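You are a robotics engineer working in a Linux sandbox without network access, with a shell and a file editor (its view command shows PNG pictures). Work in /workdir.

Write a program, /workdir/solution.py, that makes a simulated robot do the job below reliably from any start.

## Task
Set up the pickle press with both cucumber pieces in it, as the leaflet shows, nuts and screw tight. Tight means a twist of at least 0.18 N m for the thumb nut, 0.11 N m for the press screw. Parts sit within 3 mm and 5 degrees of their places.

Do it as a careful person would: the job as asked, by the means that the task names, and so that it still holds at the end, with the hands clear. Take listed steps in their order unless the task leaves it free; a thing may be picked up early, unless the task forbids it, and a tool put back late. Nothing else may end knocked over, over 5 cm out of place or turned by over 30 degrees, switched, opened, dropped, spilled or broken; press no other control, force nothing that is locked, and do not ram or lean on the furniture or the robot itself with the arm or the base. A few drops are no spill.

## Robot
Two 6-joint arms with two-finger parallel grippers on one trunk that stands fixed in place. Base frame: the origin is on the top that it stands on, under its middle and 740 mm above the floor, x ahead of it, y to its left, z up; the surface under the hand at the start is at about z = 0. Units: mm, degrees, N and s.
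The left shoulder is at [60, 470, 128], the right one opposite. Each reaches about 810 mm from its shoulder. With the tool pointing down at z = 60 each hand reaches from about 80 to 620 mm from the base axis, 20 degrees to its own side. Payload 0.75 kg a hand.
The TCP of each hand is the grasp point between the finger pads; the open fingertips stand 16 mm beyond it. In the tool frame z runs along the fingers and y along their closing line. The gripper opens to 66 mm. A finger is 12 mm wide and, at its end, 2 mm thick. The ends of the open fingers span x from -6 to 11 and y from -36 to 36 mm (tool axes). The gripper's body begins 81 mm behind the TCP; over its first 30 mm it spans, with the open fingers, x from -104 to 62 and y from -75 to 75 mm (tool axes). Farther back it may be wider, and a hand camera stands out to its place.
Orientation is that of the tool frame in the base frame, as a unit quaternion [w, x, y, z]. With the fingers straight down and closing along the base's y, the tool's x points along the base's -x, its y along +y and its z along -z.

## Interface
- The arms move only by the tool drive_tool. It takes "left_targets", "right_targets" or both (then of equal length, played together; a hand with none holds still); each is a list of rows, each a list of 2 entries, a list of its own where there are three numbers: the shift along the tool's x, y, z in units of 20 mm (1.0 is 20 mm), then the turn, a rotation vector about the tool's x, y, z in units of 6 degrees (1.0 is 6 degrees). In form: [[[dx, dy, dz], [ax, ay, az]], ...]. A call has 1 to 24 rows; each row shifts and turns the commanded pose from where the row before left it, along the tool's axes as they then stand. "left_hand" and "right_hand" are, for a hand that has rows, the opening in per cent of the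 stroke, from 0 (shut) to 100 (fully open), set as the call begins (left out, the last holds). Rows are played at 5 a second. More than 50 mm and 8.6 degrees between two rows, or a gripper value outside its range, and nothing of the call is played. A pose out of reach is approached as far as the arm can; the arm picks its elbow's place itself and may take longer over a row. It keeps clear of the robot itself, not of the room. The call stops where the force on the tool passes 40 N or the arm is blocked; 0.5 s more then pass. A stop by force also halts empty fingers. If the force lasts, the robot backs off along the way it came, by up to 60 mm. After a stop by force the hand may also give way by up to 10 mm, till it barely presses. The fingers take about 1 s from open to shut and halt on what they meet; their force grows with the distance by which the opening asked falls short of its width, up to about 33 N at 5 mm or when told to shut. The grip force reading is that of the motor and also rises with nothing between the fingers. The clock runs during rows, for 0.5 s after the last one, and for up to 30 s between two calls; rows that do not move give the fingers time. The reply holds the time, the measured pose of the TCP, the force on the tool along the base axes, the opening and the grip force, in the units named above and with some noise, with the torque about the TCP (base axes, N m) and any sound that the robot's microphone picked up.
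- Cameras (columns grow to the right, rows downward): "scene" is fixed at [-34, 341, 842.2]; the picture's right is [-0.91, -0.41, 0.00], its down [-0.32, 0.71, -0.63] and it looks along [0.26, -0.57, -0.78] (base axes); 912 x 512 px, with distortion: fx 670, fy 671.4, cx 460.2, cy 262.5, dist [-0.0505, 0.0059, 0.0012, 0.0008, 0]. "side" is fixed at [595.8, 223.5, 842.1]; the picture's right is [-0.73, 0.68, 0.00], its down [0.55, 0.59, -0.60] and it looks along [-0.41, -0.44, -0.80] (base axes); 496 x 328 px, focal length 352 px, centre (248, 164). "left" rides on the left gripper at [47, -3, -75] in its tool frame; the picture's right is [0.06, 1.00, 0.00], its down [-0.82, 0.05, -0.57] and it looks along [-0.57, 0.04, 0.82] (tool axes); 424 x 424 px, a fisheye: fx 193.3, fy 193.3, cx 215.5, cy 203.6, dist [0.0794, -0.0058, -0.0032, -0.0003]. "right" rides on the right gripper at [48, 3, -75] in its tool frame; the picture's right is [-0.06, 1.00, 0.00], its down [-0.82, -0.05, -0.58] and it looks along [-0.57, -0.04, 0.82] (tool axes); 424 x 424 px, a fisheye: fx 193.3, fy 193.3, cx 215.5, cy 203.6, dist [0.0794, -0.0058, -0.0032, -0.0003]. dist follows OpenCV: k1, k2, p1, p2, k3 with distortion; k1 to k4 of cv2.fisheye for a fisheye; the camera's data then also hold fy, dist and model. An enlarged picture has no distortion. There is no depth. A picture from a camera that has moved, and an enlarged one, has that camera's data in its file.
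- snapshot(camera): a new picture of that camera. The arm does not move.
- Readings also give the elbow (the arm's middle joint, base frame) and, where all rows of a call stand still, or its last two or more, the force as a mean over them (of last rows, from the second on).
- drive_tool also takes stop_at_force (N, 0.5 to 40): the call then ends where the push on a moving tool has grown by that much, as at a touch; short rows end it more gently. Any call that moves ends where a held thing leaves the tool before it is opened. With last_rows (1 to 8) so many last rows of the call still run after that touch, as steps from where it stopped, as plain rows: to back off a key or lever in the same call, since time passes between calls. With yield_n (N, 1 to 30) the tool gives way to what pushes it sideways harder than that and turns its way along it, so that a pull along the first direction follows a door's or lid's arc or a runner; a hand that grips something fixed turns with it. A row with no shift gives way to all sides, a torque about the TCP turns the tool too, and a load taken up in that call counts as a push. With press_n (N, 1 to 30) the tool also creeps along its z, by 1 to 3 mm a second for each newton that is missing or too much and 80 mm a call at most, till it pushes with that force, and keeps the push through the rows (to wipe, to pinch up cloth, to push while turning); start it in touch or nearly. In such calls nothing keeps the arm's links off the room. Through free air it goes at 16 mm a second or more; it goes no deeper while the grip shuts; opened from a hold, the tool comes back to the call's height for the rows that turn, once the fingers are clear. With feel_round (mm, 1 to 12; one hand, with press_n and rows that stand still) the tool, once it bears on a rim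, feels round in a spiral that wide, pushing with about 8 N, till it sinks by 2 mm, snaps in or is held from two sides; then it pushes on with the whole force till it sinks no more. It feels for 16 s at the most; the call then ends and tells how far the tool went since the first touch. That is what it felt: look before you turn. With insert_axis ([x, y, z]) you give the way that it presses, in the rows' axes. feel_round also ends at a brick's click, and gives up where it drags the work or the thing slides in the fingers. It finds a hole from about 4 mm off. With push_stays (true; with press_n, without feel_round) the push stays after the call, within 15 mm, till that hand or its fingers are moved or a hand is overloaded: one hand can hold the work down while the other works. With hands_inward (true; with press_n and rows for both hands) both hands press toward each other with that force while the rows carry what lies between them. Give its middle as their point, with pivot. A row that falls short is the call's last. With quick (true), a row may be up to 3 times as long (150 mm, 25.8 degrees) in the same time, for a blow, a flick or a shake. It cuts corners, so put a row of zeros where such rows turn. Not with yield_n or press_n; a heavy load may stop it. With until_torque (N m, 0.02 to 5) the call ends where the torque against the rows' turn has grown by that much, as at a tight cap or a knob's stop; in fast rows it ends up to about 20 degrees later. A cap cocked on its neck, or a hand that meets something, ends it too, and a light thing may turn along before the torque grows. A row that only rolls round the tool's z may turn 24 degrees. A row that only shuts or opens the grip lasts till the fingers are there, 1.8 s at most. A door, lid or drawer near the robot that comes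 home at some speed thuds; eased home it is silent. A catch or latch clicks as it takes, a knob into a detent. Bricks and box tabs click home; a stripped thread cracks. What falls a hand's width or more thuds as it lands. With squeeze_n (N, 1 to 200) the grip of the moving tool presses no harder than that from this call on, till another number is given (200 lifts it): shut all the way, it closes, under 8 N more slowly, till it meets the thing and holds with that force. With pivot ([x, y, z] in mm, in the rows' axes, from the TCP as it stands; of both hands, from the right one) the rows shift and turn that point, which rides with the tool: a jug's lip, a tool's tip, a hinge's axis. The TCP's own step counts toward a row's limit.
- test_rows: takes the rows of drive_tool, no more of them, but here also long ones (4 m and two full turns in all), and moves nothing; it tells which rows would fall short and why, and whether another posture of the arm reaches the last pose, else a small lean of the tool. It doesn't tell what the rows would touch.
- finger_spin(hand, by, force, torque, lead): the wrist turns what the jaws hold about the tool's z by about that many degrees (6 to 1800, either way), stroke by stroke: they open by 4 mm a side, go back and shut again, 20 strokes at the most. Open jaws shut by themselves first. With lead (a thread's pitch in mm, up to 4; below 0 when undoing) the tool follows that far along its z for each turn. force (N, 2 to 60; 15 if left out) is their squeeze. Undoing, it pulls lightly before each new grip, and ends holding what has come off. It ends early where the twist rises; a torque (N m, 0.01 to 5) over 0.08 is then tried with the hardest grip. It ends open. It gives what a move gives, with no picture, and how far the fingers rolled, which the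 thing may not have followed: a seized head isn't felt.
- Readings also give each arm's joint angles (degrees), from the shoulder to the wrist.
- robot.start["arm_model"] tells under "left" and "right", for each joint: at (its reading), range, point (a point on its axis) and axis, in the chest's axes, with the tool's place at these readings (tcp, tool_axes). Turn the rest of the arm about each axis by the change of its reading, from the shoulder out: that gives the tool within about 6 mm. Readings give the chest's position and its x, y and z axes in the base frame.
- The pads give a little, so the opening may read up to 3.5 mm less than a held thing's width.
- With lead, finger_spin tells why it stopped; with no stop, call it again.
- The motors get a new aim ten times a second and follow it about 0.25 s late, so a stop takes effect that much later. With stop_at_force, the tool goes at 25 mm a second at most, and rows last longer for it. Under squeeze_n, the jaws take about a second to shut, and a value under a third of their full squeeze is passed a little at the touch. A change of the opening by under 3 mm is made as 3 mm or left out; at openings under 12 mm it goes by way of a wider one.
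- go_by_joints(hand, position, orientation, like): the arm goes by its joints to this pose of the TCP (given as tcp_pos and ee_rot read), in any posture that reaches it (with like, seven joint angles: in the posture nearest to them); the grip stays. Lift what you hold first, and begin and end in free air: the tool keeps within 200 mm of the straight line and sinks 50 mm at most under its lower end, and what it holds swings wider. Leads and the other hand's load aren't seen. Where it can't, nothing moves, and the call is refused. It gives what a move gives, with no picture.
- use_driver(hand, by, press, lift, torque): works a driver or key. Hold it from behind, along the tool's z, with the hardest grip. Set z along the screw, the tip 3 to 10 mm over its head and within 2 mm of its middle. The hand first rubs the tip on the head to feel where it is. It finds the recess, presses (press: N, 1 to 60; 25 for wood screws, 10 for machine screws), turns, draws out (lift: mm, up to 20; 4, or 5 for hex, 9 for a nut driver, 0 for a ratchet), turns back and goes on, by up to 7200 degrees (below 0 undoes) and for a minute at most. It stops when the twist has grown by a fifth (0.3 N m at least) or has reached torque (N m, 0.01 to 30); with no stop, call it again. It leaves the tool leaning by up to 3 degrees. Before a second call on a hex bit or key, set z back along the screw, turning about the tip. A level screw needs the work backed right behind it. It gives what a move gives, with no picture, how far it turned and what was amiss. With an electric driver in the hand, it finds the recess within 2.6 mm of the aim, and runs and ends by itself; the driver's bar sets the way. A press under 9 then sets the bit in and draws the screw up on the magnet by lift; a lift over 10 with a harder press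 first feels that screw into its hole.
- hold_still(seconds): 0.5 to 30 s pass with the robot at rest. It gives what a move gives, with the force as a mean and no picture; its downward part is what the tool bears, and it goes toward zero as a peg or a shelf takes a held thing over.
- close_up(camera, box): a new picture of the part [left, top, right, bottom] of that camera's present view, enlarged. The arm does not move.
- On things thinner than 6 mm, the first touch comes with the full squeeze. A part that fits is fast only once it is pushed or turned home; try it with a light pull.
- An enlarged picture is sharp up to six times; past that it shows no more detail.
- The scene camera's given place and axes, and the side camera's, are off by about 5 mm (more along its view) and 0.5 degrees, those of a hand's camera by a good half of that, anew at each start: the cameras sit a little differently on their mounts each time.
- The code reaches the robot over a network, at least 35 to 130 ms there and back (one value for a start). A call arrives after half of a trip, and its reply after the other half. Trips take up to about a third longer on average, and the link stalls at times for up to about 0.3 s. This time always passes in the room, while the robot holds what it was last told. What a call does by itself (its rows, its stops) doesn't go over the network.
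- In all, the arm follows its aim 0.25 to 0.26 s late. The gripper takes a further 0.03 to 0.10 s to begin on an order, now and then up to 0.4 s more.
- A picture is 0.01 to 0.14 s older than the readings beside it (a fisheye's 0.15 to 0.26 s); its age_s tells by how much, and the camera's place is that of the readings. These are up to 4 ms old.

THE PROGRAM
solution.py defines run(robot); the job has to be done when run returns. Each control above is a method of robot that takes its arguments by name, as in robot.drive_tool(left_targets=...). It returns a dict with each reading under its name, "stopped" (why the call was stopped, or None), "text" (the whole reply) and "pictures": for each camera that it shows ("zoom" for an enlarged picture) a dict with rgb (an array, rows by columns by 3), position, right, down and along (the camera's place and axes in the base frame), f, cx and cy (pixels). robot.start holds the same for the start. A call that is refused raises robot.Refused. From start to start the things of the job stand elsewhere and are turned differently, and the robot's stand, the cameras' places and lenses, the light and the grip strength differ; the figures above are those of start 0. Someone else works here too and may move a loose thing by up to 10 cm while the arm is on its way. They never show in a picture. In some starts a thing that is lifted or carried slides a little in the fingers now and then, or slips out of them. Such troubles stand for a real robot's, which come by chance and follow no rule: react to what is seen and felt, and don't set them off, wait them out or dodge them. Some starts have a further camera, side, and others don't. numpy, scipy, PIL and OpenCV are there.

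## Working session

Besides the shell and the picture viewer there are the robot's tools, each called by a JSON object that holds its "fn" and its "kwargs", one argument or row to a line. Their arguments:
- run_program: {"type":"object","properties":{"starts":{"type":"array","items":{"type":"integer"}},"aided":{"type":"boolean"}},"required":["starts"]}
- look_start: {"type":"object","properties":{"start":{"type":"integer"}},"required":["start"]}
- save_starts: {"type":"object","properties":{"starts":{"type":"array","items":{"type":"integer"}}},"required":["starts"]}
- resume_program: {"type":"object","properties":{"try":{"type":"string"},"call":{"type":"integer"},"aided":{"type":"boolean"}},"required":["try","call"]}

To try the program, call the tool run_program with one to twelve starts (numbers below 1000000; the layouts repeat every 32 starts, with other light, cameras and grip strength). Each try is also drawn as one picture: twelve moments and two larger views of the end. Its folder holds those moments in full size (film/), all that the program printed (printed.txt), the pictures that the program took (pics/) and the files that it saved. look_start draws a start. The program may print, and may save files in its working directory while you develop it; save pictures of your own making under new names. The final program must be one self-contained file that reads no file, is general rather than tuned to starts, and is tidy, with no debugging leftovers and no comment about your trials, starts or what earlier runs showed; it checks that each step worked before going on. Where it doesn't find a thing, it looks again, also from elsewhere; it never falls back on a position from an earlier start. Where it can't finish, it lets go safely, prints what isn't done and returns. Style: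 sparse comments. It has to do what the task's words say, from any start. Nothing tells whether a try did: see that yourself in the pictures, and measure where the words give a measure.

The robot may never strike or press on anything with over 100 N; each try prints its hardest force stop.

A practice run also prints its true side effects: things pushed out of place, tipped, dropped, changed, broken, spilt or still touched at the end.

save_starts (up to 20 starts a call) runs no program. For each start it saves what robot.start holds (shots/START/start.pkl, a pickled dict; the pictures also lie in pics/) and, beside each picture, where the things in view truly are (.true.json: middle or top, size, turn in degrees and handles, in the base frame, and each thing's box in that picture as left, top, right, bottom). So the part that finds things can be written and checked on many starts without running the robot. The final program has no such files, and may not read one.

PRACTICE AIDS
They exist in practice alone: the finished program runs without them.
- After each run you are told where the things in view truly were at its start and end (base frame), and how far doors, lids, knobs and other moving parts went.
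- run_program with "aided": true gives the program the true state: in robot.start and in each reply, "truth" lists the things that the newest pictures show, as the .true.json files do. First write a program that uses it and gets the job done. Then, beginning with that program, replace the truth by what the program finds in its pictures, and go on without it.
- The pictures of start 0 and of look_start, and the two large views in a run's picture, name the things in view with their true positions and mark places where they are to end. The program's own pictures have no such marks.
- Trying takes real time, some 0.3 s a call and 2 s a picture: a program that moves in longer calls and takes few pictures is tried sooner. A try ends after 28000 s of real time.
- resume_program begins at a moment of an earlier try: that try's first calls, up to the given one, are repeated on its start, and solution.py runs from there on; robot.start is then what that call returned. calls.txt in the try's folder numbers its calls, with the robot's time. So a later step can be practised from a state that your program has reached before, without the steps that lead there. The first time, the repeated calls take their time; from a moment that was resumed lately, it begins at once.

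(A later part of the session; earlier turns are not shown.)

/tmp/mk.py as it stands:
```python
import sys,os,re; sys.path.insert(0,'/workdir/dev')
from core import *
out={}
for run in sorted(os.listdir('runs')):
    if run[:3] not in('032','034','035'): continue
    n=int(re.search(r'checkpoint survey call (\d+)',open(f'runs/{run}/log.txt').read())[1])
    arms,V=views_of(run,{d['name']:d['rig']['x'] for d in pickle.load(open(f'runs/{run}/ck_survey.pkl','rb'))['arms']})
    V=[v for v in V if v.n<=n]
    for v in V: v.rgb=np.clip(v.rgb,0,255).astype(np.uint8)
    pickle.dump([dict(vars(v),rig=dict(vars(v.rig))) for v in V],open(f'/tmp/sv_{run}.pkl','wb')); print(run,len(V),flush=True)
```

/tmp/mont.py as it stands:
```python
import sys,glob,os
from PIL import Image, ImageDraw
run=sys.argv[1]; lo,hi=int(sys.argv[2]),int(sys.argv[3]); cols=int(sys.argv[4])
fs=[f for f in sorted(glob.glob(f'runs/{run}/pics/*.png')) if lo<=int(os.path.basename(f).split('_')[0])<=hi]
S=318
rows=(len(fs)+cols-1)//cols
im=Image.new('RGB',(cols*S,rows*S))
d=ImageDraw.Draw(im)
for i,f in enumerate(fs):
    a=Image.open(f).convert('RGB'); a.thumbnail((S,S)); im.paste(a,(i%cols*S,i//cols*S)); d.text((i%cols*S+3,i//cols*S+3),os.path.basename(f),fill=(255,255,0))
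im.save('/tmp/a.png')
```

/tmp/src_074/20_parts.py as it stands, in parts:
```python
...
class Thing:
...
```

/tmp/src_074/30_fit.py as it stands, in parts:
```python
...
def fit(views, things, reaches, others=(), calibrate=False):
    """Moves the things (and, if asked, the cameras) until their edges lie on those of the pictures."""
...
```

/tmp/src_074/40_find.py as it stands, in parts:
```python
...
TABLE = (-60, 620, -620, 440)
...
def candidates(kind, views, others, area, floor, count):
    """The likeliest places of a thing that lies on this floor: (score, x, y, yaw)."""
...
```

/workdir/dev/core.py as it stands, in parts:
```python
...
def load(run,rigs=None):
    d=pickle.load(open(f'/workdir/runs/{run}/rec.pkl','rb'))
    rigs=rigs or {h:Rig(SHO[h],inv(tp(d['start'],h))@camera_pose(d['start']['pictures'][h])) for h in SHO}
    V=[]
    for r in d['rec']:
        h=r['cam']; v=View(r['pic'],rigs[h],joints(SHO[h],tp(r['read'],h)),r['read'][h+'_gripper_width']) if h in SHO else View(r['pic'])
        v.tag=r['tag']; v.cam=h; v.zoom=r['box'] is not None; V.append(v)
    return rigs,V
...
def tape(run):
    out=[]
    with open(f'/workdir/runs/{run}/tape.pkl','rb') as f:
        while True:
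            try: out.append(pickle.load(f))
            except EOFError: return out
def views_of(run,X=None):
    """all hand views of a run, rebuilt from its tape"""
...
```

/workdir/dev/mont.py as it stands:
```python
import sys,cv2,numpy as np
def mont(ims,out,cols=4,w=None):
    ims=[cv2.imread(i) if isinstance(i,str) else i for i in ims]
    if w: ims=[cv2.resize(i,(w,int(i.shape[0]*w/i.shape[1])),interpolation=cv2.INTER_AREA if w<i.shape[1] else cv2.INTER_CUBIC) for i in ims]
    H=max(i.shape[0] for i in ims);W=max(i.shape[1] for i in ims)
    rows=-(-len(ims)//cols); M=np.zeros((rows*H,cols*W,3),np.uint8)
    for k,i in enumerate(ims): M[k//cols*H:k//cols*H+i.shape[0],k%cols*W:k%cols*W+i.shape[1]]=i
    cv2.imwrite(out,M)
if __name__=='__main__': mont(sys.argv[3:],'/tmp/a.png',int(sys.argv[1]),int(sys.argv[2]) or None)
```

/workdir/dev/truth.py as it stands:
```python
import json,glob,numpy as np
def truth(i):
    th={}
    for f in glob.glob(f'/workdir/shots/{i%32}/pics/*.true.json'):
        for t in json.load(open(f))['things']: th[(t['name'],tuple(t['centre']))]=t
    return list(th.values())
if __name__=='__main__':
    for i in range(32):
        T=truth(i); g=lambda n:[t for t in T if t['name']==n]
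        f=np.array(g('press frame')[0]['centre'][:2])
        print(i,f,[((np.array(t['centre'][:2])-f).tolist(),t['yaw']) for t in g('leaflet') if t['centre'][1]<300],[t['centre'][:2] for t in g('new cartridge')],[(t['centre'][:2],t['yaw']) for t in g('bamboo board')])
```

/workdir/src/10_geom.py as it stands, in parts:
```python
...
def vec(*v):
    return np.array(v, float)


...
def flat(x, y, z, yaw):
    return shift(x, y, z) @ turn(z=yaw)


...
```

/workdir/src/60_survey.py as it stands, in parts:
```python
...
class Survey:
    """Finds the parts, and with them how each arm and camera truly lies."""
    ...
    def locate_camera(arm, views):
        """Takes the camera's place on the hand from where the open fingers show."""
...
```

View /tmp/a.png

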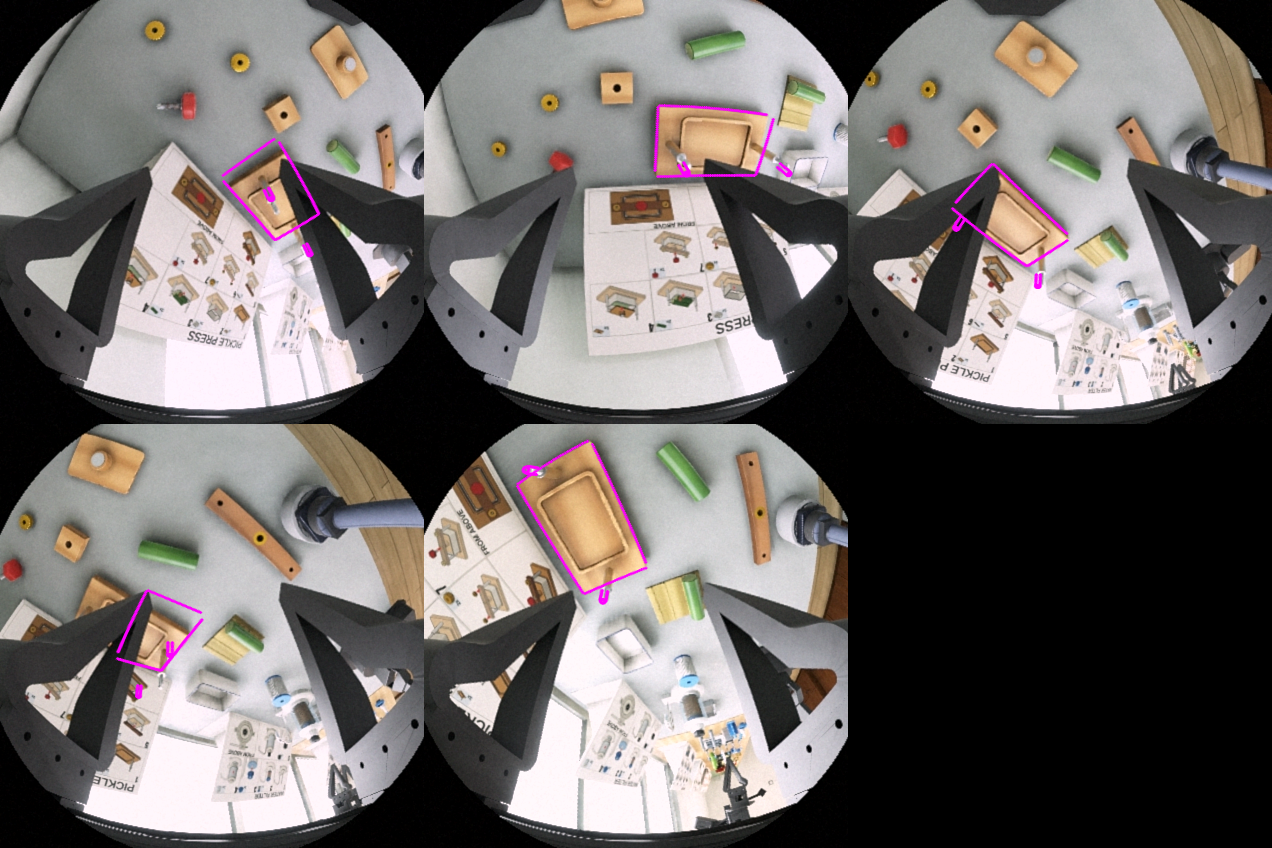

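```bash
cd /workdir && cat src/50_arm.py
```

```text
# ---------------------------------------------------------------- the room

class Room:
    """What is known to stand round the robot."""

    def __init__(self):
        self.parts, self.hands, self.frame, self.home = [], [], None, None
        self.fixtures = [Thing("trunk", pose(), solids=[(104, 104, 52, 0, 70, 0, 0), (64, 64, 32, 0, 900, 0, 0)])] + [
            Thing("mount", shift(60, y, 0), solids=[(216, 212, 85, 0, 93, 0, 0), (140, 140, 70, 0, 160, 0, 0),
                                                    (110, 90, 5, 0, 80, -110, 0)]) for y in (-470, 470)]

    def all(self, kind):
        return [t for t in self.parts if t.kind == kind]

    def without(self, *things):
        return [t for t in self.parts if t not in things]

    def edge(self):
        """The room is known to be free only a little beyond the parts and the right arm's mount."""
        return min([t.p[1] for t in self.parts] + [-470]) - 92

    def gaps(self, balls, skip=()):
        """For each obstacle, how far each set of balls keeps from it; the last is the leaflet's possible place."""
        P, r = balls[..., :3], balls[..., 3]
        x, y, z = np.moveaxis(P, -1, 0)
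        gaps = [t.distance(P) for t in self.without(*skip) + self.hands + self.fixtures]
        gaps.append(y - self.edge())
        fx, fy = self.frame.p[:2] if self.frame else (np.inf, 0)
        gaps.append(np.maximum.reduce([(fx + 88 - x) * 0.89 + z * 0.45, np.abs(y - fy) - 300, z - 270]))
        return np.minimum((np.array(gaps) - r).min(-1), 1e3)


# ---------------------------------------------------------------- moving an arm

STILL = [[0, 0, 0], [0, 0, 0]]
OPEN = 66.0
# By how much a joint's aim has to lead it, going backward and forward; its growth with reach; how far it may vary.
LAG = np.array([(-0.17, -2.22, -0.6, 0, -0.2, 0), (0.14, -0.2, 0.15, 0, -0.2, 0)])
LAG_REACH = np.array([(0, -2.1, 0, 0, 0, 0), (0, -1.1, 0, 0, 0, 0)])
LAG_RANGE = vec(0.25, 0.7, 0.8, 0.3, 0.6, 0.2)
WRIST = np.arange(6) > 2  # these joints stick and slip by coarse steps
ROUGH, FAIR, FINE = vec(2, 2, 3, 2, 2, 2), vec(0.8, 0.8, 1.5, 1, 1, 1), vec(0.4, 0.4, 1.5, 1, 1, 2)


class Arm:
    """One arm. Its joints lag behind their aim by friction and sag, which are learned as it goes."""

    def __init__(self, robot, name, room):
        self.robot, self.name, self.room = robot, name, room
        self.side = 1 if name == "left" else -1
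        self.shoulder = vec(60, 470 * self.side, 128)
        self.held = self.grip = self.grasp = self.gain = None
        self.read(robot.start)
        self.rig = Rig(self.shoulder, inv(chain(self.shoulder, self.q)[0]) @ camera_pose(robot.start["pictures"][name]))
        self.aim, self.aim_known = self.q.copy(), False
        self.lag, self.way, self.failures = LAG.copy(), np.zeros(6), []

    def read(self, reply):
        self.reply, self.width = reply, float(reply[self.name + "_gripper_width"])
        self.twist = reply[self.name + "_ft_torque"][2]
        q = np.delete(reply[self.name + "_joint angles"], 2) * vec(-self.side, 1, 1, -self.side, 1, -self.side)
        tcp = pose(reply[self.name + "_tcp_pos"], Rotation.from_quat(np.roll(reply[self.name + "_ee_rot"], -1)).as_matrix())
        J = twists(self.shoulder, q)
        self.q = q + np.linalg.solve(J.T @ J + np.eye(6), J.T @ between(chain(self.shoulder, q)[0], tcp))
        if self.held:
            self.held.T = self.T @ inv(self.grasp)

    @property
    def T(self):
        return self.rig.tool(self.q)

    def reaches(self, T, margin=0.0):
        q = self.rig.solve(T)
        return bool(np.all((q > Q_LOW + margin) & (q < Q_HIGH - margin))) and self.elbow_room(q) > 0

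    def elbow_room(self, q):
        """How far the top of the upper arm, which swings back for near poses, keeps from the room's edge."""
        return self.shoulder[1] + UPPER * np.sin(np.radians(q[1])) * np.sin(np.radians(q[0])) - 32 - self.room.edge()

    def balls(self, q, load):
        """The hand with its load and the forearm, as balls."""
        T, _, points = chain(self.shoulder, q + self.rig.offsets(q))
        centres = np.vstack([apply(T, load[:, :3]), np.linspace(points[3], points[2], 5)[1:]])
        return np.column_stack([centres, np.r_[load[:, 3], 28, 28, 28, 35]])

    def load(self, width):
        if not self.held:
            return hand_balls(width)
        skin = apply(inv(self.grasp), self.held.skin())
        return np.vstack([hand_balls(width), np.column_stack([skin, np.zeros(len(skin))])])

    def drive(self, rows, opening=None, **options):
        """Tells whether all the rows were played."""
        if opening is not None:
            options[self.name + "_hand"] = float(np.clip(100 * opening / OPEN, 0, 100))
        for first in range(0, len(rows), 24):
            self.read(self.robot.drive_tool(**{self.name + "_targets": rows[first:first + 24]}, **options))
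            if self.reply["stopped"] or "out of reach" in self.reply["text"]:
                self.forget_aim()
                return False
        return True

    def lags(self, q):
        return self.lag + LAG_REACH * self.rig.levers(q)[0]

    def forget_aim(self):
        self.aim, self.aim_known, self.way = self.q + self.lags(self.q).mean(0), False, np.zeros(6)

    def regain_aim(self):
        """In free air: gives the arm an absolute aim again."""
        if not self.aim_known:
            aim = self.q + self.lags(self.q).mean(0)
            T = chain(self.shoulder, aim)[0]
            try:
                reply = self.robot.go_by_joints(
                    hand=self.name, position=T[:3, 3].tolist(), like=list(self.reply[self.name + "_joint angles"]),
                    orientation=np.roll(Rotation.from_matrix(T[:3, :3]).as_quat(), 1).tolist())
            except self.robot.Refused:
                return
            self.aim, self.aim_known = aim, True
            self.read(reply)

    def rows_along(self, aims, pace):
        """Rows that take the aim through these joint angles, at no more than pace mm a row."""
        dense = [self.aim]
        for q in aims:
            dense += list(np.linspace(dense[-1], q, 2 + int(np.abs(q - dense[-1]).max() / 3))[1:])
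        poses = [chain(self.shoulder, q)[0] for q in dense]
        steps = np.array([between(A, B) for A, B in zip(poses, poses[1:])])
        cost = np.max([norm(steps[:, :3], axis=1) / pace, norm(steps[:, 3:], axis=1) / 7.5,
                       np.abs(np.diff(dense, axis=0)).max(1) / 9], axis=0)
        total = np.r_[0, np.cumsum(cost + 1e-9)]
        rows, A = [], poses[0]
        for s in np.linspace(0, total[-1], 2 + int(total[-1]))[1:]:
            B = chain(self.shoulder, np.array([np.interp(s, total, column) for column in np.transpose(dense)]))[0]
            step, A = inv(A) @ B, B
            rows.append([(step[:3, 3] / 20).tolist(), (rotvec(step) / 6).tolist()])
        self.aim = dense[-1]
        return rows

    def leading_rows(self, legs, pace):
        """Rows that take the joints through the legs' angles; also which joints they use, and where these end."""
        at, used, rows = self.q.copy(), WRIST.copy(), []
        for leg in legs:
            aims = []
            for q in leg:
                moves = np.abs(q - at) > 0.02
                self.way[moves], at[moves] = np.sign(q - at)[moves], q[moves]
                used |= moves
                aims.append(np.where(used, at + np.choose(self.way > 0, self.lags(at)), self.aim))
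            rows += self.rows_along(aims, pace) + [STILL]
        return rows, used, at

    def resting_rows(self, press=0.0, pull=(0, 0, 0)):
        """Rows that aim at the middle of the friction, or beside it by pull; the shoulder bears down by press."""
        self.way = np.zeros(6)
        lead = self.lags(self.q).mean(0)[:3] + (0, press, 0) + inv(twists(self.shoulder, self.q)[:3, :3]) @ pull
        return self.rows_along([np.r_[self.q[:3] + lead, self.aim[3:]]], 40)

    def rolling_rows(self, by, pace=23.5):
        count = 1 + int(abs(by) / pace)
        self.aim = self.aim + vec(0, 0, 0, 0, 0, by)
        return [[[0, 0, 0], [0, 0, by / count / 6]]] * count

    def play(self, legs, pace=40, still=2, learn=True, **options):
        rows, used, at = self.leading_rows(legs, pace)
        if not self.drive(rows + [STILL] * (still - 1), **options):
            return False
        if learn and self.aim_known:
            share = np.where(WRIST, 0.25, 0.8 * used * np.array([self.way < 0, self.way > 0]))
            self.lag = np.clip(self.lag + share * (at - self.q), LAG - LAG_RANGE, LAG + LAG_RANGE)
        return True

    def line(self, A, B):
        steps = 1 + int(max(norm(between(A, B)[:3]) / 8, norm(between(A, B)[3:]) / 4))
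        return [self.rig.solve(self.within_reach(blend(A, B, s))) for s in np.linspace(0, 1, steps + 1)[1:]]

    def within_reach(self, T, bend=Q_LOW[2]):
        """T, moved toward the shoulder or away from it, and leaned, as far as the arm needs."""
        inward = np.r_[unit((self.shoulder - T[:3, 3] + HAND * T[:3, 2])[:2]), 0]
        for _ in range(200):
            q = self.rig.solve(T)
            if q[2] <= bend or self.elbow_room(q) <= 0:
                T = shift(*inward * (1.5 if q[2] <= bend else -3)) @ T
            elif q[4] > Q_HIGH[4]:
                T = nudge(T, np.r_[0, 0, 0, -0.5 * chain(self.shoulder, q)[1][4]])
            else:
                break
        return T

    def leaning(self, T):
        """T, leaned about the TCP as far as the arm needs to reach it with ease."""
        axis = np.cross(unit((T[:3, 3] - self.shoulder) * (1, 1, 0)), (0, 0, 1))
        poses = [nudge(T, np.r_[0, 0, 0, axis * lean]) for lean in sorted(range(-30, 31, 3), key=abs)]
        return next((P for P in poses if self.reaches(P, 8)), self.within_reach(T))

    def go(self, *poses, **options):
        return self.play([self.line(A, B) for A, B in zip((self.T,) + poses, poses)], **options)

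    def miss(self, T, tip):
        """The twist that is lacking to T, and the twist that each joint gives, both at a point of the tool."""
        J, lever = twists(self.shoulder, self.q), self.T[:3, :3] @ tip
        J[:3] += np.radians(np.cross(J[3:].T, lever)).T
        return between(self.T @ pose(tip), T @ pose(tip)), J

    def settle(self, T, tolerance, rounds=6, tip=vec(0, 0, 16)):
        """Small moves, each by those joints that promise the least error, until the tool is at T."""
        for left in range(rounds, -1, -1):
            error, J = self.miss(T, tip)
            error, J, options = error / tolerance, J / tolerance[:, None], []
            if np.abs(error).max() < 1 or not left:
                return bool(np.abs(error).max() < 1)
            for use in itertools.product((0, 1), repeat=6):
                K = J * use
                dq = np.linalg.solve(K.T @ K + 1e-3 * np.eye(6), K.T @ error)
                jitter = np.where(WRIST, 0.15, 0.04 + 0.08 * np.ptp(LAG, axis=0) * (dq * self.way < 0))
                options.append((norm(error - K @ dq) ** 2 + norm(K * jitter) ** 2, dq))
            if not self.play([[self.q + min(options[1:], key=lambda o: o[0])[1]]]):
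                return False

    def dip(self, T, tip):
        """The leg of a short move of a point of the tool to its place in T, with the wrist held still."""
        error, J = self.miss(T, tip)
        step = np.r_[np.linalg.solve(J[:3, :3], error[:3]), 0, 0, 0]
        return [self.q + step * share for share in (0.5, 1)]

    def sink(self, T, tip=vec(0, 0, 16), near=2.5):
        """Goes down to T, pushing harder while it stays short; tells whether it got there."""
        for more in (0, 3, 7):
            if -self.miss(T, tip)[0][2] < near or not self.play([self.dip(shift(z=-more) @ T, tip)], pace=5, learn=False):
                break
        return -self.miss(T, tip)[0][2] < near

    def slide(self, T, way, tip=vec(0, 0, 16)):
        """Bears down on what lies under the fingertips in T, and takes it a short way along."""
        T, lead = shift(z=T[2, 3] - self.T[2, 3]) @ self.T, vec(0, 0, -4)
        for _ in range(6):
            self.play([self.dip(pose(lead) @ T, tip)], pace=5, learn=False)
            lacking = self.miss(pose(way) @ T, tip)[0][:2]
            if norm(lacking) < 0.5:
                return
            lead[:2] += 0.7 * lacking

    def rolled(self, T):
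        """T, turned about its z to where the last joint stands now."""
        return T @ turn(z=self.q[5] - self.rig.solve(T)[5])

    def route(self, T, width):
        """The lowest way up, over and down to T that keeps clear of everything, or else the clearest."""
        here, load, best = self.T, self.load(width), None
        for z, lean in itertools.product(np.arange(min(max(here[2, 3], T[2, 3]), 260), 345, 20), (False, True)):
            raised = [shift(z=max(0, z - P[2, 3])) @ P for P in (here, T)]
            A, B = (self.leaning(P) if lean else self.within_reach(P, Q_LOW[2] + 10) for P in raised)
            if lean and np.allclose([A, B], raised):
                continue
            a, b = self.rig.solve(A), self.rig.solve(B)
            over = list(np.linspace(a, b, 2 + int(np.abs(b - a).max() / 3)))[1:]
            legs = [self.line(here, A)] * int(norm(between(here, A)) > 3) + [over]
            legs += [self.line(B, T)] * int(norm(between(B, T)) > 0.01)
            lack = self.tightness([self.q] + [q for leg in legs for q in leg], load)
            if best is None or lack < best[0] - 1:
                best = lack, legs
            if lack < 1:
                break
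        return best[1]

    def tightness(self, path, load):
        """How much clearance a path lacks; right at its ends it may be as near to things as the ends are."""
        balls = np.array([self.balls(q, load) for q in path])
        gaps = np.vstack([self.room.gaps(balls, [self.held]), (balls[..., 2] - balls[..., 3]).min(1)])
        xy = np.array([self.rig.tool(q)[:2, 3] for q in path])
        need = np.minimum(*(gaps[:, [end]] - 3 + norm(xy - xy[end], axis=1) / 2 for end in (0, -1)))
        limits = 10 * np.max(path[1:] - Q_HIGH), -5 - min(map(self.elbow_room, path))
        return np.maximum(0, np.r_[(np.minimum(need, 24) - gaps).max(1), limits]).sum()

    def travel(self, T, opening=None, still=2):
        """Goes to T through free air, more slowly after a stop; it ends early where it loses its load."""
        width = self.width
        for pace in (32 if self.held else 45, 20, 12):
            self.regain_aim()
            if self.play(self.route(T, max(self.width, opening or 0)), pace, still, opening=opening):
                return
            if self.held and self.width < width / 2:
                return
            self.lift(30, pace=15, learn=False)
        raise Failed(f"the {self.name} arm is held up on its way")

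    def lift(self, height, **options):
        return self.go(shift(z=height) @ self.T, **options)

    def fingers(self, opening, **options):
        self.drive([STILL] * 2, opening, **options)

    def look(self):
        view = View(self.robot.snapshot(camera=self.name)["pictures"][self.name], self.rig, self.q, self.width)
        self.gain = view.gain
        return view

    def magnify(self, view, points):
        """An enlarged picture of that part of the view which holds the points."""
        uv = np.clip(view.project(points), 0, view.size - 1)
        half = np.clip(np.ptp(uv, axis=0).max() / 2 + 8, 36, 150)
        middle = np.clip((uv.min(0) + uv.max(0)) / 2, half, view.size - 1 - half)
        reply = self.robot.close_up(camera=self.name, box=[int(v) for v in np.r_[middle - half, middle + half]])
        return View(reply["pictures"]["zoom"], self.rig, self.q, self.width, self.gain)

    def vantage(self, point, distance, yaw=0.0, sway=0.0, slant=0.0, offset=35.0):
        """A clear pose with the point in the open part of the picture; the tool leans if it has to."""
        outward, load = heading(point - self.shoulder), self.load(OPEN)
        for lean, extra, more in itertools.product(sorted(range(-35, 50, 7), key=abs), (0, 40, 80), (0, 30, -30)):
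            R = turn(z=outward) @ turn(y=-slant - lean) @ turn(x=sway) @ turn(z=yaw + more) @ DOWN
            T = pose(point) @ R @ shift(-offset, 0, -distance - extra)
            if self.reaches(T, 8) and self.room.gaps(self.balls(self.rig.solve(T), load), [self.held]).min() > 15:
                return T
        return None
```

```bash
cd /workdir && ls runs/*/tape.pkl | wc -l; ls runs/*/tape.pkl | tail -60 | tr '\n' ' '; nproc; cat dev/hooks.py
```

```text
254
runs/066_start196/tape.pkl runs/066_start210/tape.pkl runs/066_start212/tape.pkl runs/066_start214/tape.pkl runs/067_start146/tape.pkl runs/067_start148/tape.pkl runs/067_start150/tape.pkl runs/067_start152/tape.pkl runs/067_start164/tape.pkl runs/067_start168/tape.pkl runs/067_start170/tape.pkl runs/067_start180/tape.pkl runs/067_start196/tape.pkl runs/067_start212/tape.pkl runs/067_start214/tape.pkl runs/067_start700026/tape.pkl runs/068_start148/tape.pkl runs/069_start64/tape.pkl runs/069_start65/tape.pkl runs/069_start66/tape.pkl runs/069_start67/tape.pkl runs/069_start69/tape.pkl runs/069_start70/tape.pkl runs/069_start71/tape.pkl runs/069_start72/tape.pkl runs/069_start73/tape.pkl runs/069_start74/tape.pkl runs/069_start75/tape.pkl runs/069_start76/tape.pkl runs/070_start66/tape.pkl runs/070_start67/tape.pkl runs/070_start69/tape.pkl runs/070_start71/tape.pkl runs/070_start72/tape.pkl runs/070_start73/tape.pkl runs/070_start77/tape.pkl runs/070_start78/tape.pkl runs/070_start81/tape.pkl runs/070_start93/tape.pkl runs/071_start67/tape.pkl runs/071_start70/tape.pkl runs/071_start72/tape.pkl runs/071_start73/tape.pkl runs/071_start75/tape.pkl runs/071_start79/tape.pkl runs/071_start80/tape.pkl runs/071_start83/tape.pkl runs/071_start85/tape.pkl runs/071_start89/tape.pkl runs/071_start92/tape.pkl runs/071_start95/tape.pkl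 runs/073_start216/tape.pkl runs/075_start131/tape.pkl runs/075_start146/tape.pkl runs/075_start150/tape.pkl runs/075_start170/tape.pkl runs/075_start260/tape.pkl runs/075_start276/tape.pkl runs/075_start280/tape.pkl runs/075_start287/tape.pkl 2
# development only: logging, recording, checkpoints
import pickle, sys, time, traceback, copyreg, types
np.set_printoptions(precision=2,suppress=True,linewidth=200)
_log=open('log.txt','w'); _T=[0.0]; _TR=[]
def log(*a): print(f'[{_T[0]:6.1f}]',*a,file=_log,flush=True)
class Tape:
    def __init__(s,robot): s.r=robot; s.start=robot.start; s.Refused=robot.Refused; s.n=0; s.f=open('tape.pkl','wb'); s.put('start',{},robot.start)
    def put(s,name,k,r):
        r=dict(r); r['pictures']={c:dict(p,rgb=cv2.imencode('.png',np.asarray(p['rgb']))[1]) for c,p in (r.get('pictures') or {}).items()}
        pickle.dump((name,k,r),s.f); s.f.flush()
    def __getattr__(s,name):
        if name.startswith('__'): raise AttributeError(name)
        def call(**k):
            try: r=getattr(s.r,name)(**k)
            except s.Refused as e: log('REFUSED',name,e); s.put(name,k,dict(refused=str(e))); raise
            s.n+=1; _T[0]=r.get('time',_T[0]) or _T[0]; s.put(name,k,r)
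            if r.get('truth'): _TR[:]=r['truth'] if isinstance(r['truth'],list) else r['truth']['things']
            if r.get('stopped'): log('STOPPED',name,r['stopped'])
            odd=[l for l in r['text'].splitlines() if not l.startswith(('left_','right_','chest','time','hardest press','stops so far','stopped in','left joints allow','right joints allow'))]
            if odd and name not in('snapshot','close_up'): log('  >',name,s.n,'|',' / '.join(odd))
            return r
        return call
Arm.force=property(lambda s:vec(*s.reply[s.name+'_force']))
_fr=open('friction.txt','w')
_play=Arm.play
def play(s,legs,*a,**k):
    q0=s.q; r=_play(s,legs,*a,**k)
    print(s.name,int(k.get('learn',True) and r and s.aim_known),int(bool(s.held)),*np.r_[q0,legs[-1][-1],s.aim,s.q,s.way,s.force].round(3),file=_fr,flush=True)
    return r
Arm.play=play
_settle=Arm.settle
def settle(s,T,tol,*a,**k):
    tip=k.get('tip',vec(0,0,16)); e=s.miss(T,tip)[0]; n=s.robot.n; r=_settle(s,T,tol,*a,**k)
    if s.robot.n>n: log('  settle',e[:3],'->',s.miss(T,tip)[0],s.robot.n-n,r)
    return r
Arm.settle=settle
def wrap(cls,name,say):
    f=getattr(cls,name) if cls else globals()[name]
    def g(*a,**k):
        try: r=f(*a,**k)
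        except Exception as e: log('!!',name,type(e).__name__,e,traceback.extract_tb(e.__traceback__)[-1].lineno); raise
        m=say(r,*a,**k)
        if m is not None: log(m)
        return r
    if cls: setattr(cls,name,staticmethod(g) if isinstance(cls.__dict__.get(name),staticmethod) else g)
    else: globals()[name]=g
def _p(t): return f"{t.kind} {t.p} h{heading(t.T[:3,2 if t.kind in('cucumber','screw') else 0]):.1f} t{tilt(t.T):.1f} s{t.support:.2f}/{t.seen}"+_tr(t)
def _tr(t):
    c=[x for x in _TR if t.kind in x['name'] and (t.kind!='screw' or 'stand' not in x['name'])]
    if not c: return ''
    x=min(c,key=lambda x:norm(x['centre']-t.p)); return f" TRUE {x['centre']} {x.get('yaw')} {x.get('tilt','')}"
wrap(None,'plan',lambda m,arms,room,t,*a:f'PLAN {t.kind} {t.p} {m.arm.name} final={m.final} cost {m.cost:.1f} lean {180-tilt(t.T@m.grip.G):.0f} G {m.grip.G[:3,3]} goal {m.goal[:3,3]} tilt {tilt(t.T):.0f}>{tilt(m.goal):.0f}' if m.arm else 'PLAN none')
wrap(Handler,'drag',lambda r,s,t:f'  DRAG #{s.robot.n} {_p(t)}')
wrap(Handler,'refit',lambda r,s,v,t,*a,**k:f'  refit #{s.robot.n} {r} {_p(t)}')
wrap(Handler,'spot',lambda r,s,t,*a:f'  spot #{s.robot.n} {r} {_p(t)}')
wrap(Handler,'pick',lambda r,s,arm,t,g:f'  picked #{s.robot.n} w {arm.width} off {between(inv(g.G),inv(arm.grasp))}')
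wrap(Handler,'inspect',lambda r,s,arm,g:f'  inspect #{s.robot.n} w {arm.width} off {between(inv(g.G),inv(arm.grasp))} {_p(arm.held)}')
wrap(Handler,'lower',lambda r,s,arm,goal,*a,**k:f'  lower #{s.robot.n} {between(goal,arm.held.T)} F {arm.force}')
wrap(Job,'lies_flat',lambda r,s,arm,t:f'  lies_flat #{s.robot.n} {r} {apply(inv(s.one("dish").T),t.p)}')
wrap(Job,'lid_astray',lambda r,s,arm:f'  ASTRAY #{s.robot.n} {r:.2f} dish {apply(inv(s.room.frame.T),s.one("dish").p)} lid {apply(inv(s.room.frame.T),s.one("lid").p)} yaw {(between(s.room.frame.T,s.one("lid").T)[5]+90)%180-90:.1f}')
_dip=Arm.dip
def dip(s,T,tip):
    if sys._getframe(1).f_code.co_name=='slide': log('    dip from',apply(s.T,tip),'to',apply(T,tip),'F',s.force)
    return _dip(s,T,tip)
Arm.dip=dip
wrap(Arm,'slide',lambda r,s,T,way:f'  SLIDE #{s.robot.n} {s.name} way {way} at {apply(s.T,(0,0,16))} F {s.force} lean {180-tilt(T):.0f}')
wrap(Handler,'check',lambda r,s,*a,**k:f'  check #{s.robot.n} {r}')
def checkpoint(job,name):
    pickle.dump({a.name:a.rig.x for a in job.arms},open('rigs.pkl','wb'))
    parts=job.room.parts; job.arms[0].drive([STILL])
    st=dict(parts=[dict(vars(t)) for t in parts],placed=[parts.index(t) for t in job.placed],n=job.robot.n,
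        arms=[{k:(dict(vars(v)) if k=='rig' else parts.index(v) if k=='held' and v else v) for k,v in vars(a).items() if k not in('robot','room','grip')} for a in job.arms])
    pickle.dump(st,open(f'ck_{name}.pkl','wb')); log('== checkpoint',name,'call',job.robot.n)
def restore(robot,path):
    st=pickle.load(open(path,'rb')); _T[0]=robot.start['time']; new=lambda c,d:(lambda o:(vars(o).update(d),o)[1])(c.__new__(c))
    job=Job.__new__(Job); job.robot=robot; job.room=room=Room(); job.views=[]; job.guide=None; room.parts=[new(Thing,dict(d,solids=SOLIDS[d['kind']])) for d in st['parts']]; room.frame=room.all('frame')[0]; room.home=levelled(room.frame.T)
    job.placed=[room.parts[i] for i in st['placed']]; job.arms=[]; robot.n=st['n']
    for d in st['arms']:
        a=new(Arm,dict(d,failures=[])); a.rig=new(Rig,d['rig']); a.robot=robot; a.room=room; job.arms.append(a)
        if a.held is not None: a.held=room.parts[a.held]
    pickle.dump({a.name:a.rig.x for a in job.arms},open('rigs.pkl','wb')); open('base.txt','w').write(f'{DEV[1]} {robot.n}')
    return job
wrap(Arm,'sink',lambda r,s,T,tip=vec(0,0,16),*a:f'  sink {r} {s.miss(T,tip)[0][:3]} F {s.force}')
wrap(Handler,'witness',lambda r,s,arm,v:f'  witness #{s.robot.n} off {between(inv(arm.grip.G),inv(arm.grasp))} {_p(arm.held)}')
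wrap(Turner,'tighten',lambda r,s,arm,t:f'  TIGHTEN #{arm.robot.n} {r} q5 {arm.q[5]:.0f} M {arm.twist} lag {arm.aim[5]-arm.q[5]:.2f} w {arm.width}')
wrap(Turner,'stroke',lambda r,s,arm,t:f'  stroke {r} {arm.T[:3,3]} q5 {arm.q[5]:.0f} M {arm.twist} w {arm.width} F {arm.force}')
wrap(Turner,'straddle',lambda r,s,arm,t:f'  STRADDLE #{s.robot.n} {r} {t.kind} {apply(inv(s.room.frame.T),t.p)} frame s{s.room.frame.support:.2f}/{s.room.frame.seen}')
wrap(Handler,'find_frame',lambda r,s,arm:f'  FIND_FRAME #{s.robot.n} {_p(s.room.frame)}')
exec(compile(open('/workdir/dev/trial.py').read(),'trial','exec'))
_rc=Turner.recentre
def recentre(s,arm,t):
    off=arm.miss(s.axle(arm,t,arm.q[5]),PAD)[0]; p=t.p.copy(); r=_rc(s,arm,t)
    if norm(off[:2])>4: log(f'  RECENTRE #{s.robot.n} {r} {t.kind} q5 {arm.q[5]:.0f} off {off[:3]} moved {t.p-p}')
    return r
Turner.recentre=recentre
wrap(Job,'haul',lambda r,s:f'  HAUL #{s.robot.n} {between(s.room.home,s.room.frame.T)} {_p(s.room.frame)}')
if 'hauls' in DEV:
    DEV.remove('hauls'); _sb=Job.slide_back
    def slide_back(s):
        home=s.room.home; rng=np.random.default_rng(int(abs(home[0,3]*1000)))
        a=rng.uniform(100,260); s.room.home=nudge(levelled(s.room.frame.T),np.r_[apply(turn(z=a),(rng.uniform(40,55),0,0)),0,0,rng.choice([-1,1])*rng.uniform(10,30)])
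        log('INJECT',between(s.room.frame.T,s.room.home)); _sb(s); s.room.home=home; log('BACK',between(s.room.frame.T,s.room.home))
        if norm(between(s.room.frame.T,home)[:2])<36: s.haul(); s.centre_lid()
        _sb(s)
    Job.slide_back=slide_back
```

```bash
cd /workdir && cat > /tmp/t288.py <<'E'
import sys,os; os.environ['OMP_NUM_THREADS']='1'; sys.path.insert(0,'/workdir/dev')
from core import *
def short_tape(run):
    out=[]
    with open(f'/workdir/runs/{run}/tape.pkl','rb') as f:
        while len(out)<70:
            try: out.append(pickle.load(f))
            except EOFError: break
    return out
import core; core.tape=short_tape
for run in sys.argv[1:]:
    if os.path.exists(f'/workdir/runs/{run}/base.txt'): continue
    arms,V=views_of(run,{})
    V=[v for v in V if v.cam=='right'][:5]
    Survey.locate_camera(arms['right'],V)
    A,B=[],[]
    for v in V:
        a=b=(0,0)
        for score,x,y,yaw in candidates("frame",[v],(),TABLE,0,1):
            frame = Thing("frame", flat(x, y, 0, yaw), vec(30, 30, 20, 5, 5, 20))
            fit([v],[frame],(20,12,6,3,2)); a=(round(frame.support,2),frame.seen)
            fit([v],[frame],(20,12,6,3,2)); b=(round(frame.support,2),frame.seen)
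            if score<=.5: a=b=(0,0)
        A.append(a);B.append(b)
    ok=lambda L:sum(s>.8 and n>110 for s,n in L)
    c=candidates("frame",V,(),TABLE,0,2)
    print(run,ok(A),ok(B),'best',max(A,key=lambda a:a[0]*a[1]),max(B,key=lambda a:a[0]*a[1]),[(round(float(k[0]),2),int(k[1]),int(k[2])) for k in c],flush=True)
E
python3 /tmp/t288.py $(ls runs | grep -E '^(069|071|075)_') > /tmp/o1 & python3 /tmp/t288.py $(ls runs | grep -E '^(067|070|066)_') > /tmp/o2; wait; cat /tmp/o1 /tmp/o2
```

```text
069_start64 5 5 best (0.94, 219) (0.94, 219) [(0.7, 395, -175), (0.36, 335, -425)]
069_start65 4 4 best (0.97, 194) (0.97, 193) [(0.76, 295, -50), (0.37, 295, 45)]
069_start66 4 4 best (0.96, 202) (0.9, 218) [(0.88, 340, -75), (0.4, 345, 20)]
069_start67 4 4 best (0.92, 214) (0.92, 214) [(0.84, 335, -60), (0.4, 330, 35)]
069_start69 4 4 best (0.98, 232) (0.98, 232) [(0.96, 390, -120), (0.45, 585, -110)]
069_start70 4 4 best (0.97, 233) (0.97, 233) [(0.85, 335, -115), (0.41, 200, -460)]
069_start71 4 4 best (0.97, 227) (0.99, 230) [(0.88, 340, -75), (0.44, 345, -210)]
069_start72 4 3 best (0.89, 208) (0.87, 204) [(0.72, 340, -55), (0.39, 560, -105)]
069_start73 3 3 best (0.95, 231) (0.95, 230) [(0.93, 345, -190), (0.41, 340, -95)]
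069_start74 4 4 best (0.97, 235) (0.97, 235) [(0.87, 340, -75), (0.45, 425, -260)]
069_start75 4 4 best (0.93, 214) (0.93, 214) [(0.66, 405, -190), (0.39, 385, -395)]
069_start76 3 3 best (0.95, 224) (0.95, 224) [(0.71, 395, -150), (0.35, 575, -280)]
071_start67 4 4 best (0.98, 227) (0.98, 227) [(0.85, 335, -60), (0.41, 330, 35)]
071_start70 4 4 best (0.96, 230) (0.97, 232) [(0.85, 335, -115), (0.42, 200, -460)]
071_start72 3 4 best (0.98, 164) (0.86, 202) [(0.72, 340, -55), (0.39, 560, -105)]
071_start73 4 4 best (0.93, 226) (0.94, 227) [(0.93, 345, -190), (0.41, 345, -95)]
071_start75 4 4 best (0.95, 220) (0.94, 218) [(0.66, 405, -190), (0.39, 385, -390)]
071_start79 3 4 best (0.97, 228) (0.96, 224) [(0.9, 335, -80), (0.46, 340, -215)]
071_start80 4 4 best (0.99, 235) (0.99, 235) [(0.84, 335, -125), (0.34, 340, -220)]
071_start83 4 4 best (0.96, 194) (0.96, 194) [(0.79, 340, -55), (0.47, 340, 40)]
071_start85 4 4 best (0.96, 232) (0.95, 231) [(0.74, 335, -85), (0.36, 335, 10)]
071_start89 4 4 best (0.96, 228) (0.94, 223) [(0.89, 330, -75), (0.42, 330, 20)]
071_start92 4 4 best (0.95, 228) (0.95, 228) [(0.87, 335, -65), (0.43, -15, -250)]
071_start95 0 2 best (0.8, 189) (0.95, 224) [(0.63, 420, -150), (0.4, -35, 175)]
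075_start131 4 4 best (0.99, 224) (0.99, 203) [(0.85, 335, -60), (0.42, 330, 35)]
075_start146 4 4 best (0.93, 223) (0.92, 221) [(0.88, 400, -80), (0.38, 565, -115)]
075_start150 3 4 best (0.91, 220) (0.9, 218) [(0.75, 375, -60), (0.41, 235, -270)]
075_start170 4 4 best (0.93, 225) (0.94, 227) [(0.82, 340, -75), (0.47, 425, -260)]
075_start260 4 4 best (0.91, 221) (0.91, 220) [(0.87, 410, -90), (0.47, 590, -200)]
075_start276 4 4 best (0.88, 212) (0.86, 207) [(0.93, 395, -80), (0.44, 585, -130)]
075_start280 3 3 best (0.92, 217) (0.92, 217) [(0.58, 375, -120), (0.45, 585, -190)]
075_start287 0 2 best (0.8, 189) (0.98, 232) [(0.64, 420, -150), (0.48, -40, 165)]
066_start184 5 5 best (0.98, 232) (0.98, 232) [(0.74, 380, -115), (0.44, 585, -190)]
066_start185 4 4 best (0.93, 218) (0.98, 230) [(0.72, 330, -75), (0.42, 350, -220)]
066_start186 4 4 best (0.92, 218) (0.92, 218) [(0.88, 405, -130), (0.49, 595, -240)]
066_start187 4 4 best (0.98, 228) (0.98, 228) [(0.81, 355, -150), (0.35, 360, -55)]
066_start188 4 4 best (0.96, 222) (0.94, 219) [(0.87, 335, -65), (0.44, -20, -235)]
066_start189 4 4 best (0.98, 232) (0.98, 232) [(0.74, 395, -100), (0.51, 595, -190)]
066_start190 4 4 best (0.91, 215) (0.92, 217) [(0.77, 405, -115), (0.43, 575, -360)]
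066_start191 2 3 best (0.92, 219) (0.92, 219) [(0.64, 420, -150), (0.51, -40, 170)]
066_start196 4 4 best (0.89, 215) (0.93, 223) [(0.84, 410, -90), (0.47, 595, -195)]
066_start210 4 4 best (0.95, 229) (0.96, 231) [(0.89, 400, -80), (0.39, 600, -150)]
066_start212 4 4 best (0.93, 223) (0.93, 224) [(0.92, 395, -80), (0.44, 585, -130)]
066_start214 4 4 best (0.96, 231) (0.97, 233) [(0.78, 380, -55), (0.4, 235, -265)]
067_start146 4 4 best (0.92, 222) (0.92, 222) [(0.87, 400, -80), (0.38, 565, -115)]
067_start148 4 4 best (0.9, 217) (0.9, 217) [(0.93, 395, -80), (0.43, 585, -130)]
067_start150 3 4 best (0.91, 219) (0.9, 218) [(0.76, 375, -60), (0.41, 235, -270)]
067_start152 2 4 best (0.95, 225) (0.95, 224) [(0.54, 375, -120), (0.43, 585, -195)]
067_start164 4 4 best (0.94, 227) (0.95, 229) [(0.75, 405, -95), (0.47, 595, -170)]
067_start168 3 3 best (0.98, 194) (0.98, 194) [(0.68, 340, -55), (0.37, 565, -125)]
067_start170 4 4 best (0.91, 221) (0.9, 219) [(0.82, 340, -75), (0.47, 425, -260)]
067_start180 5 5 best (0.86, 207) (0.86, 209) [(0.87, 395, -80), (0.43, 585, -130)]
067_start196 4 4 best (0.95, 229) (0.95, 230) [(0.84, 410, -90), (0.47, 595, -195)]
067_start212 4 4 best (0.88, 213) (0.95, 230) [(0.92, 395, -80), (0.43, 585, -130)]
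067_start214 4 4 best (0.97, 233) (0.96, 232) [(0.78, 380, -55), (0.4, 280, -390)]
067_start700026 5 5 best (0.95, 224) (0.94, 223) [(0.81, 405, -130), (0.48, 590, -240)]
070_start66 4 4 best (0.91, 220) (0.93, 224) [(0.87, 340, -75), (0.4, 345, 20)]
070_start67 4 4 best (0.96, 222) (0.98, 227) [(0.84, 335, -60), (0.41, 330, 35)]
070_start69 4 4 best (0.99, 233) (0.99, 233) [(0.96, 390, -120), (0.45, 585, -110)]
070_start71 4 4 best (0.94, 221) (0.95, 222) [(0.89, 340, -75), (0.44, 345, -210)]
070_start72 3 3 best (0.97, 163) (0.96, 162) [(0.71, 340, -55), (0.39, 560, -110)]
070_start73 4 4 best (0.94, 228) (0.95, 230) [(0.93, 345, -190), (0.41, 345, -95)]
070_start77 4 4 best (0.93, 216) (0.92, 215) [(0.74, 330, -70), (0.38, 330, 25)]
070_start78 4 4 best (0.96, 188) (0.95, 224) [(0.68, 340, -55), (0.39, 570, -145)]
070_start81 4 4 best (0.92, 218) (0.92, 218) [(0.89, 350, -130), (0.39, 350, -35)]
070_start93 3 4 best (0.96, 228) (0.96, 228) [(0.69, 400, -100), (0.51, 595, -190)]
```

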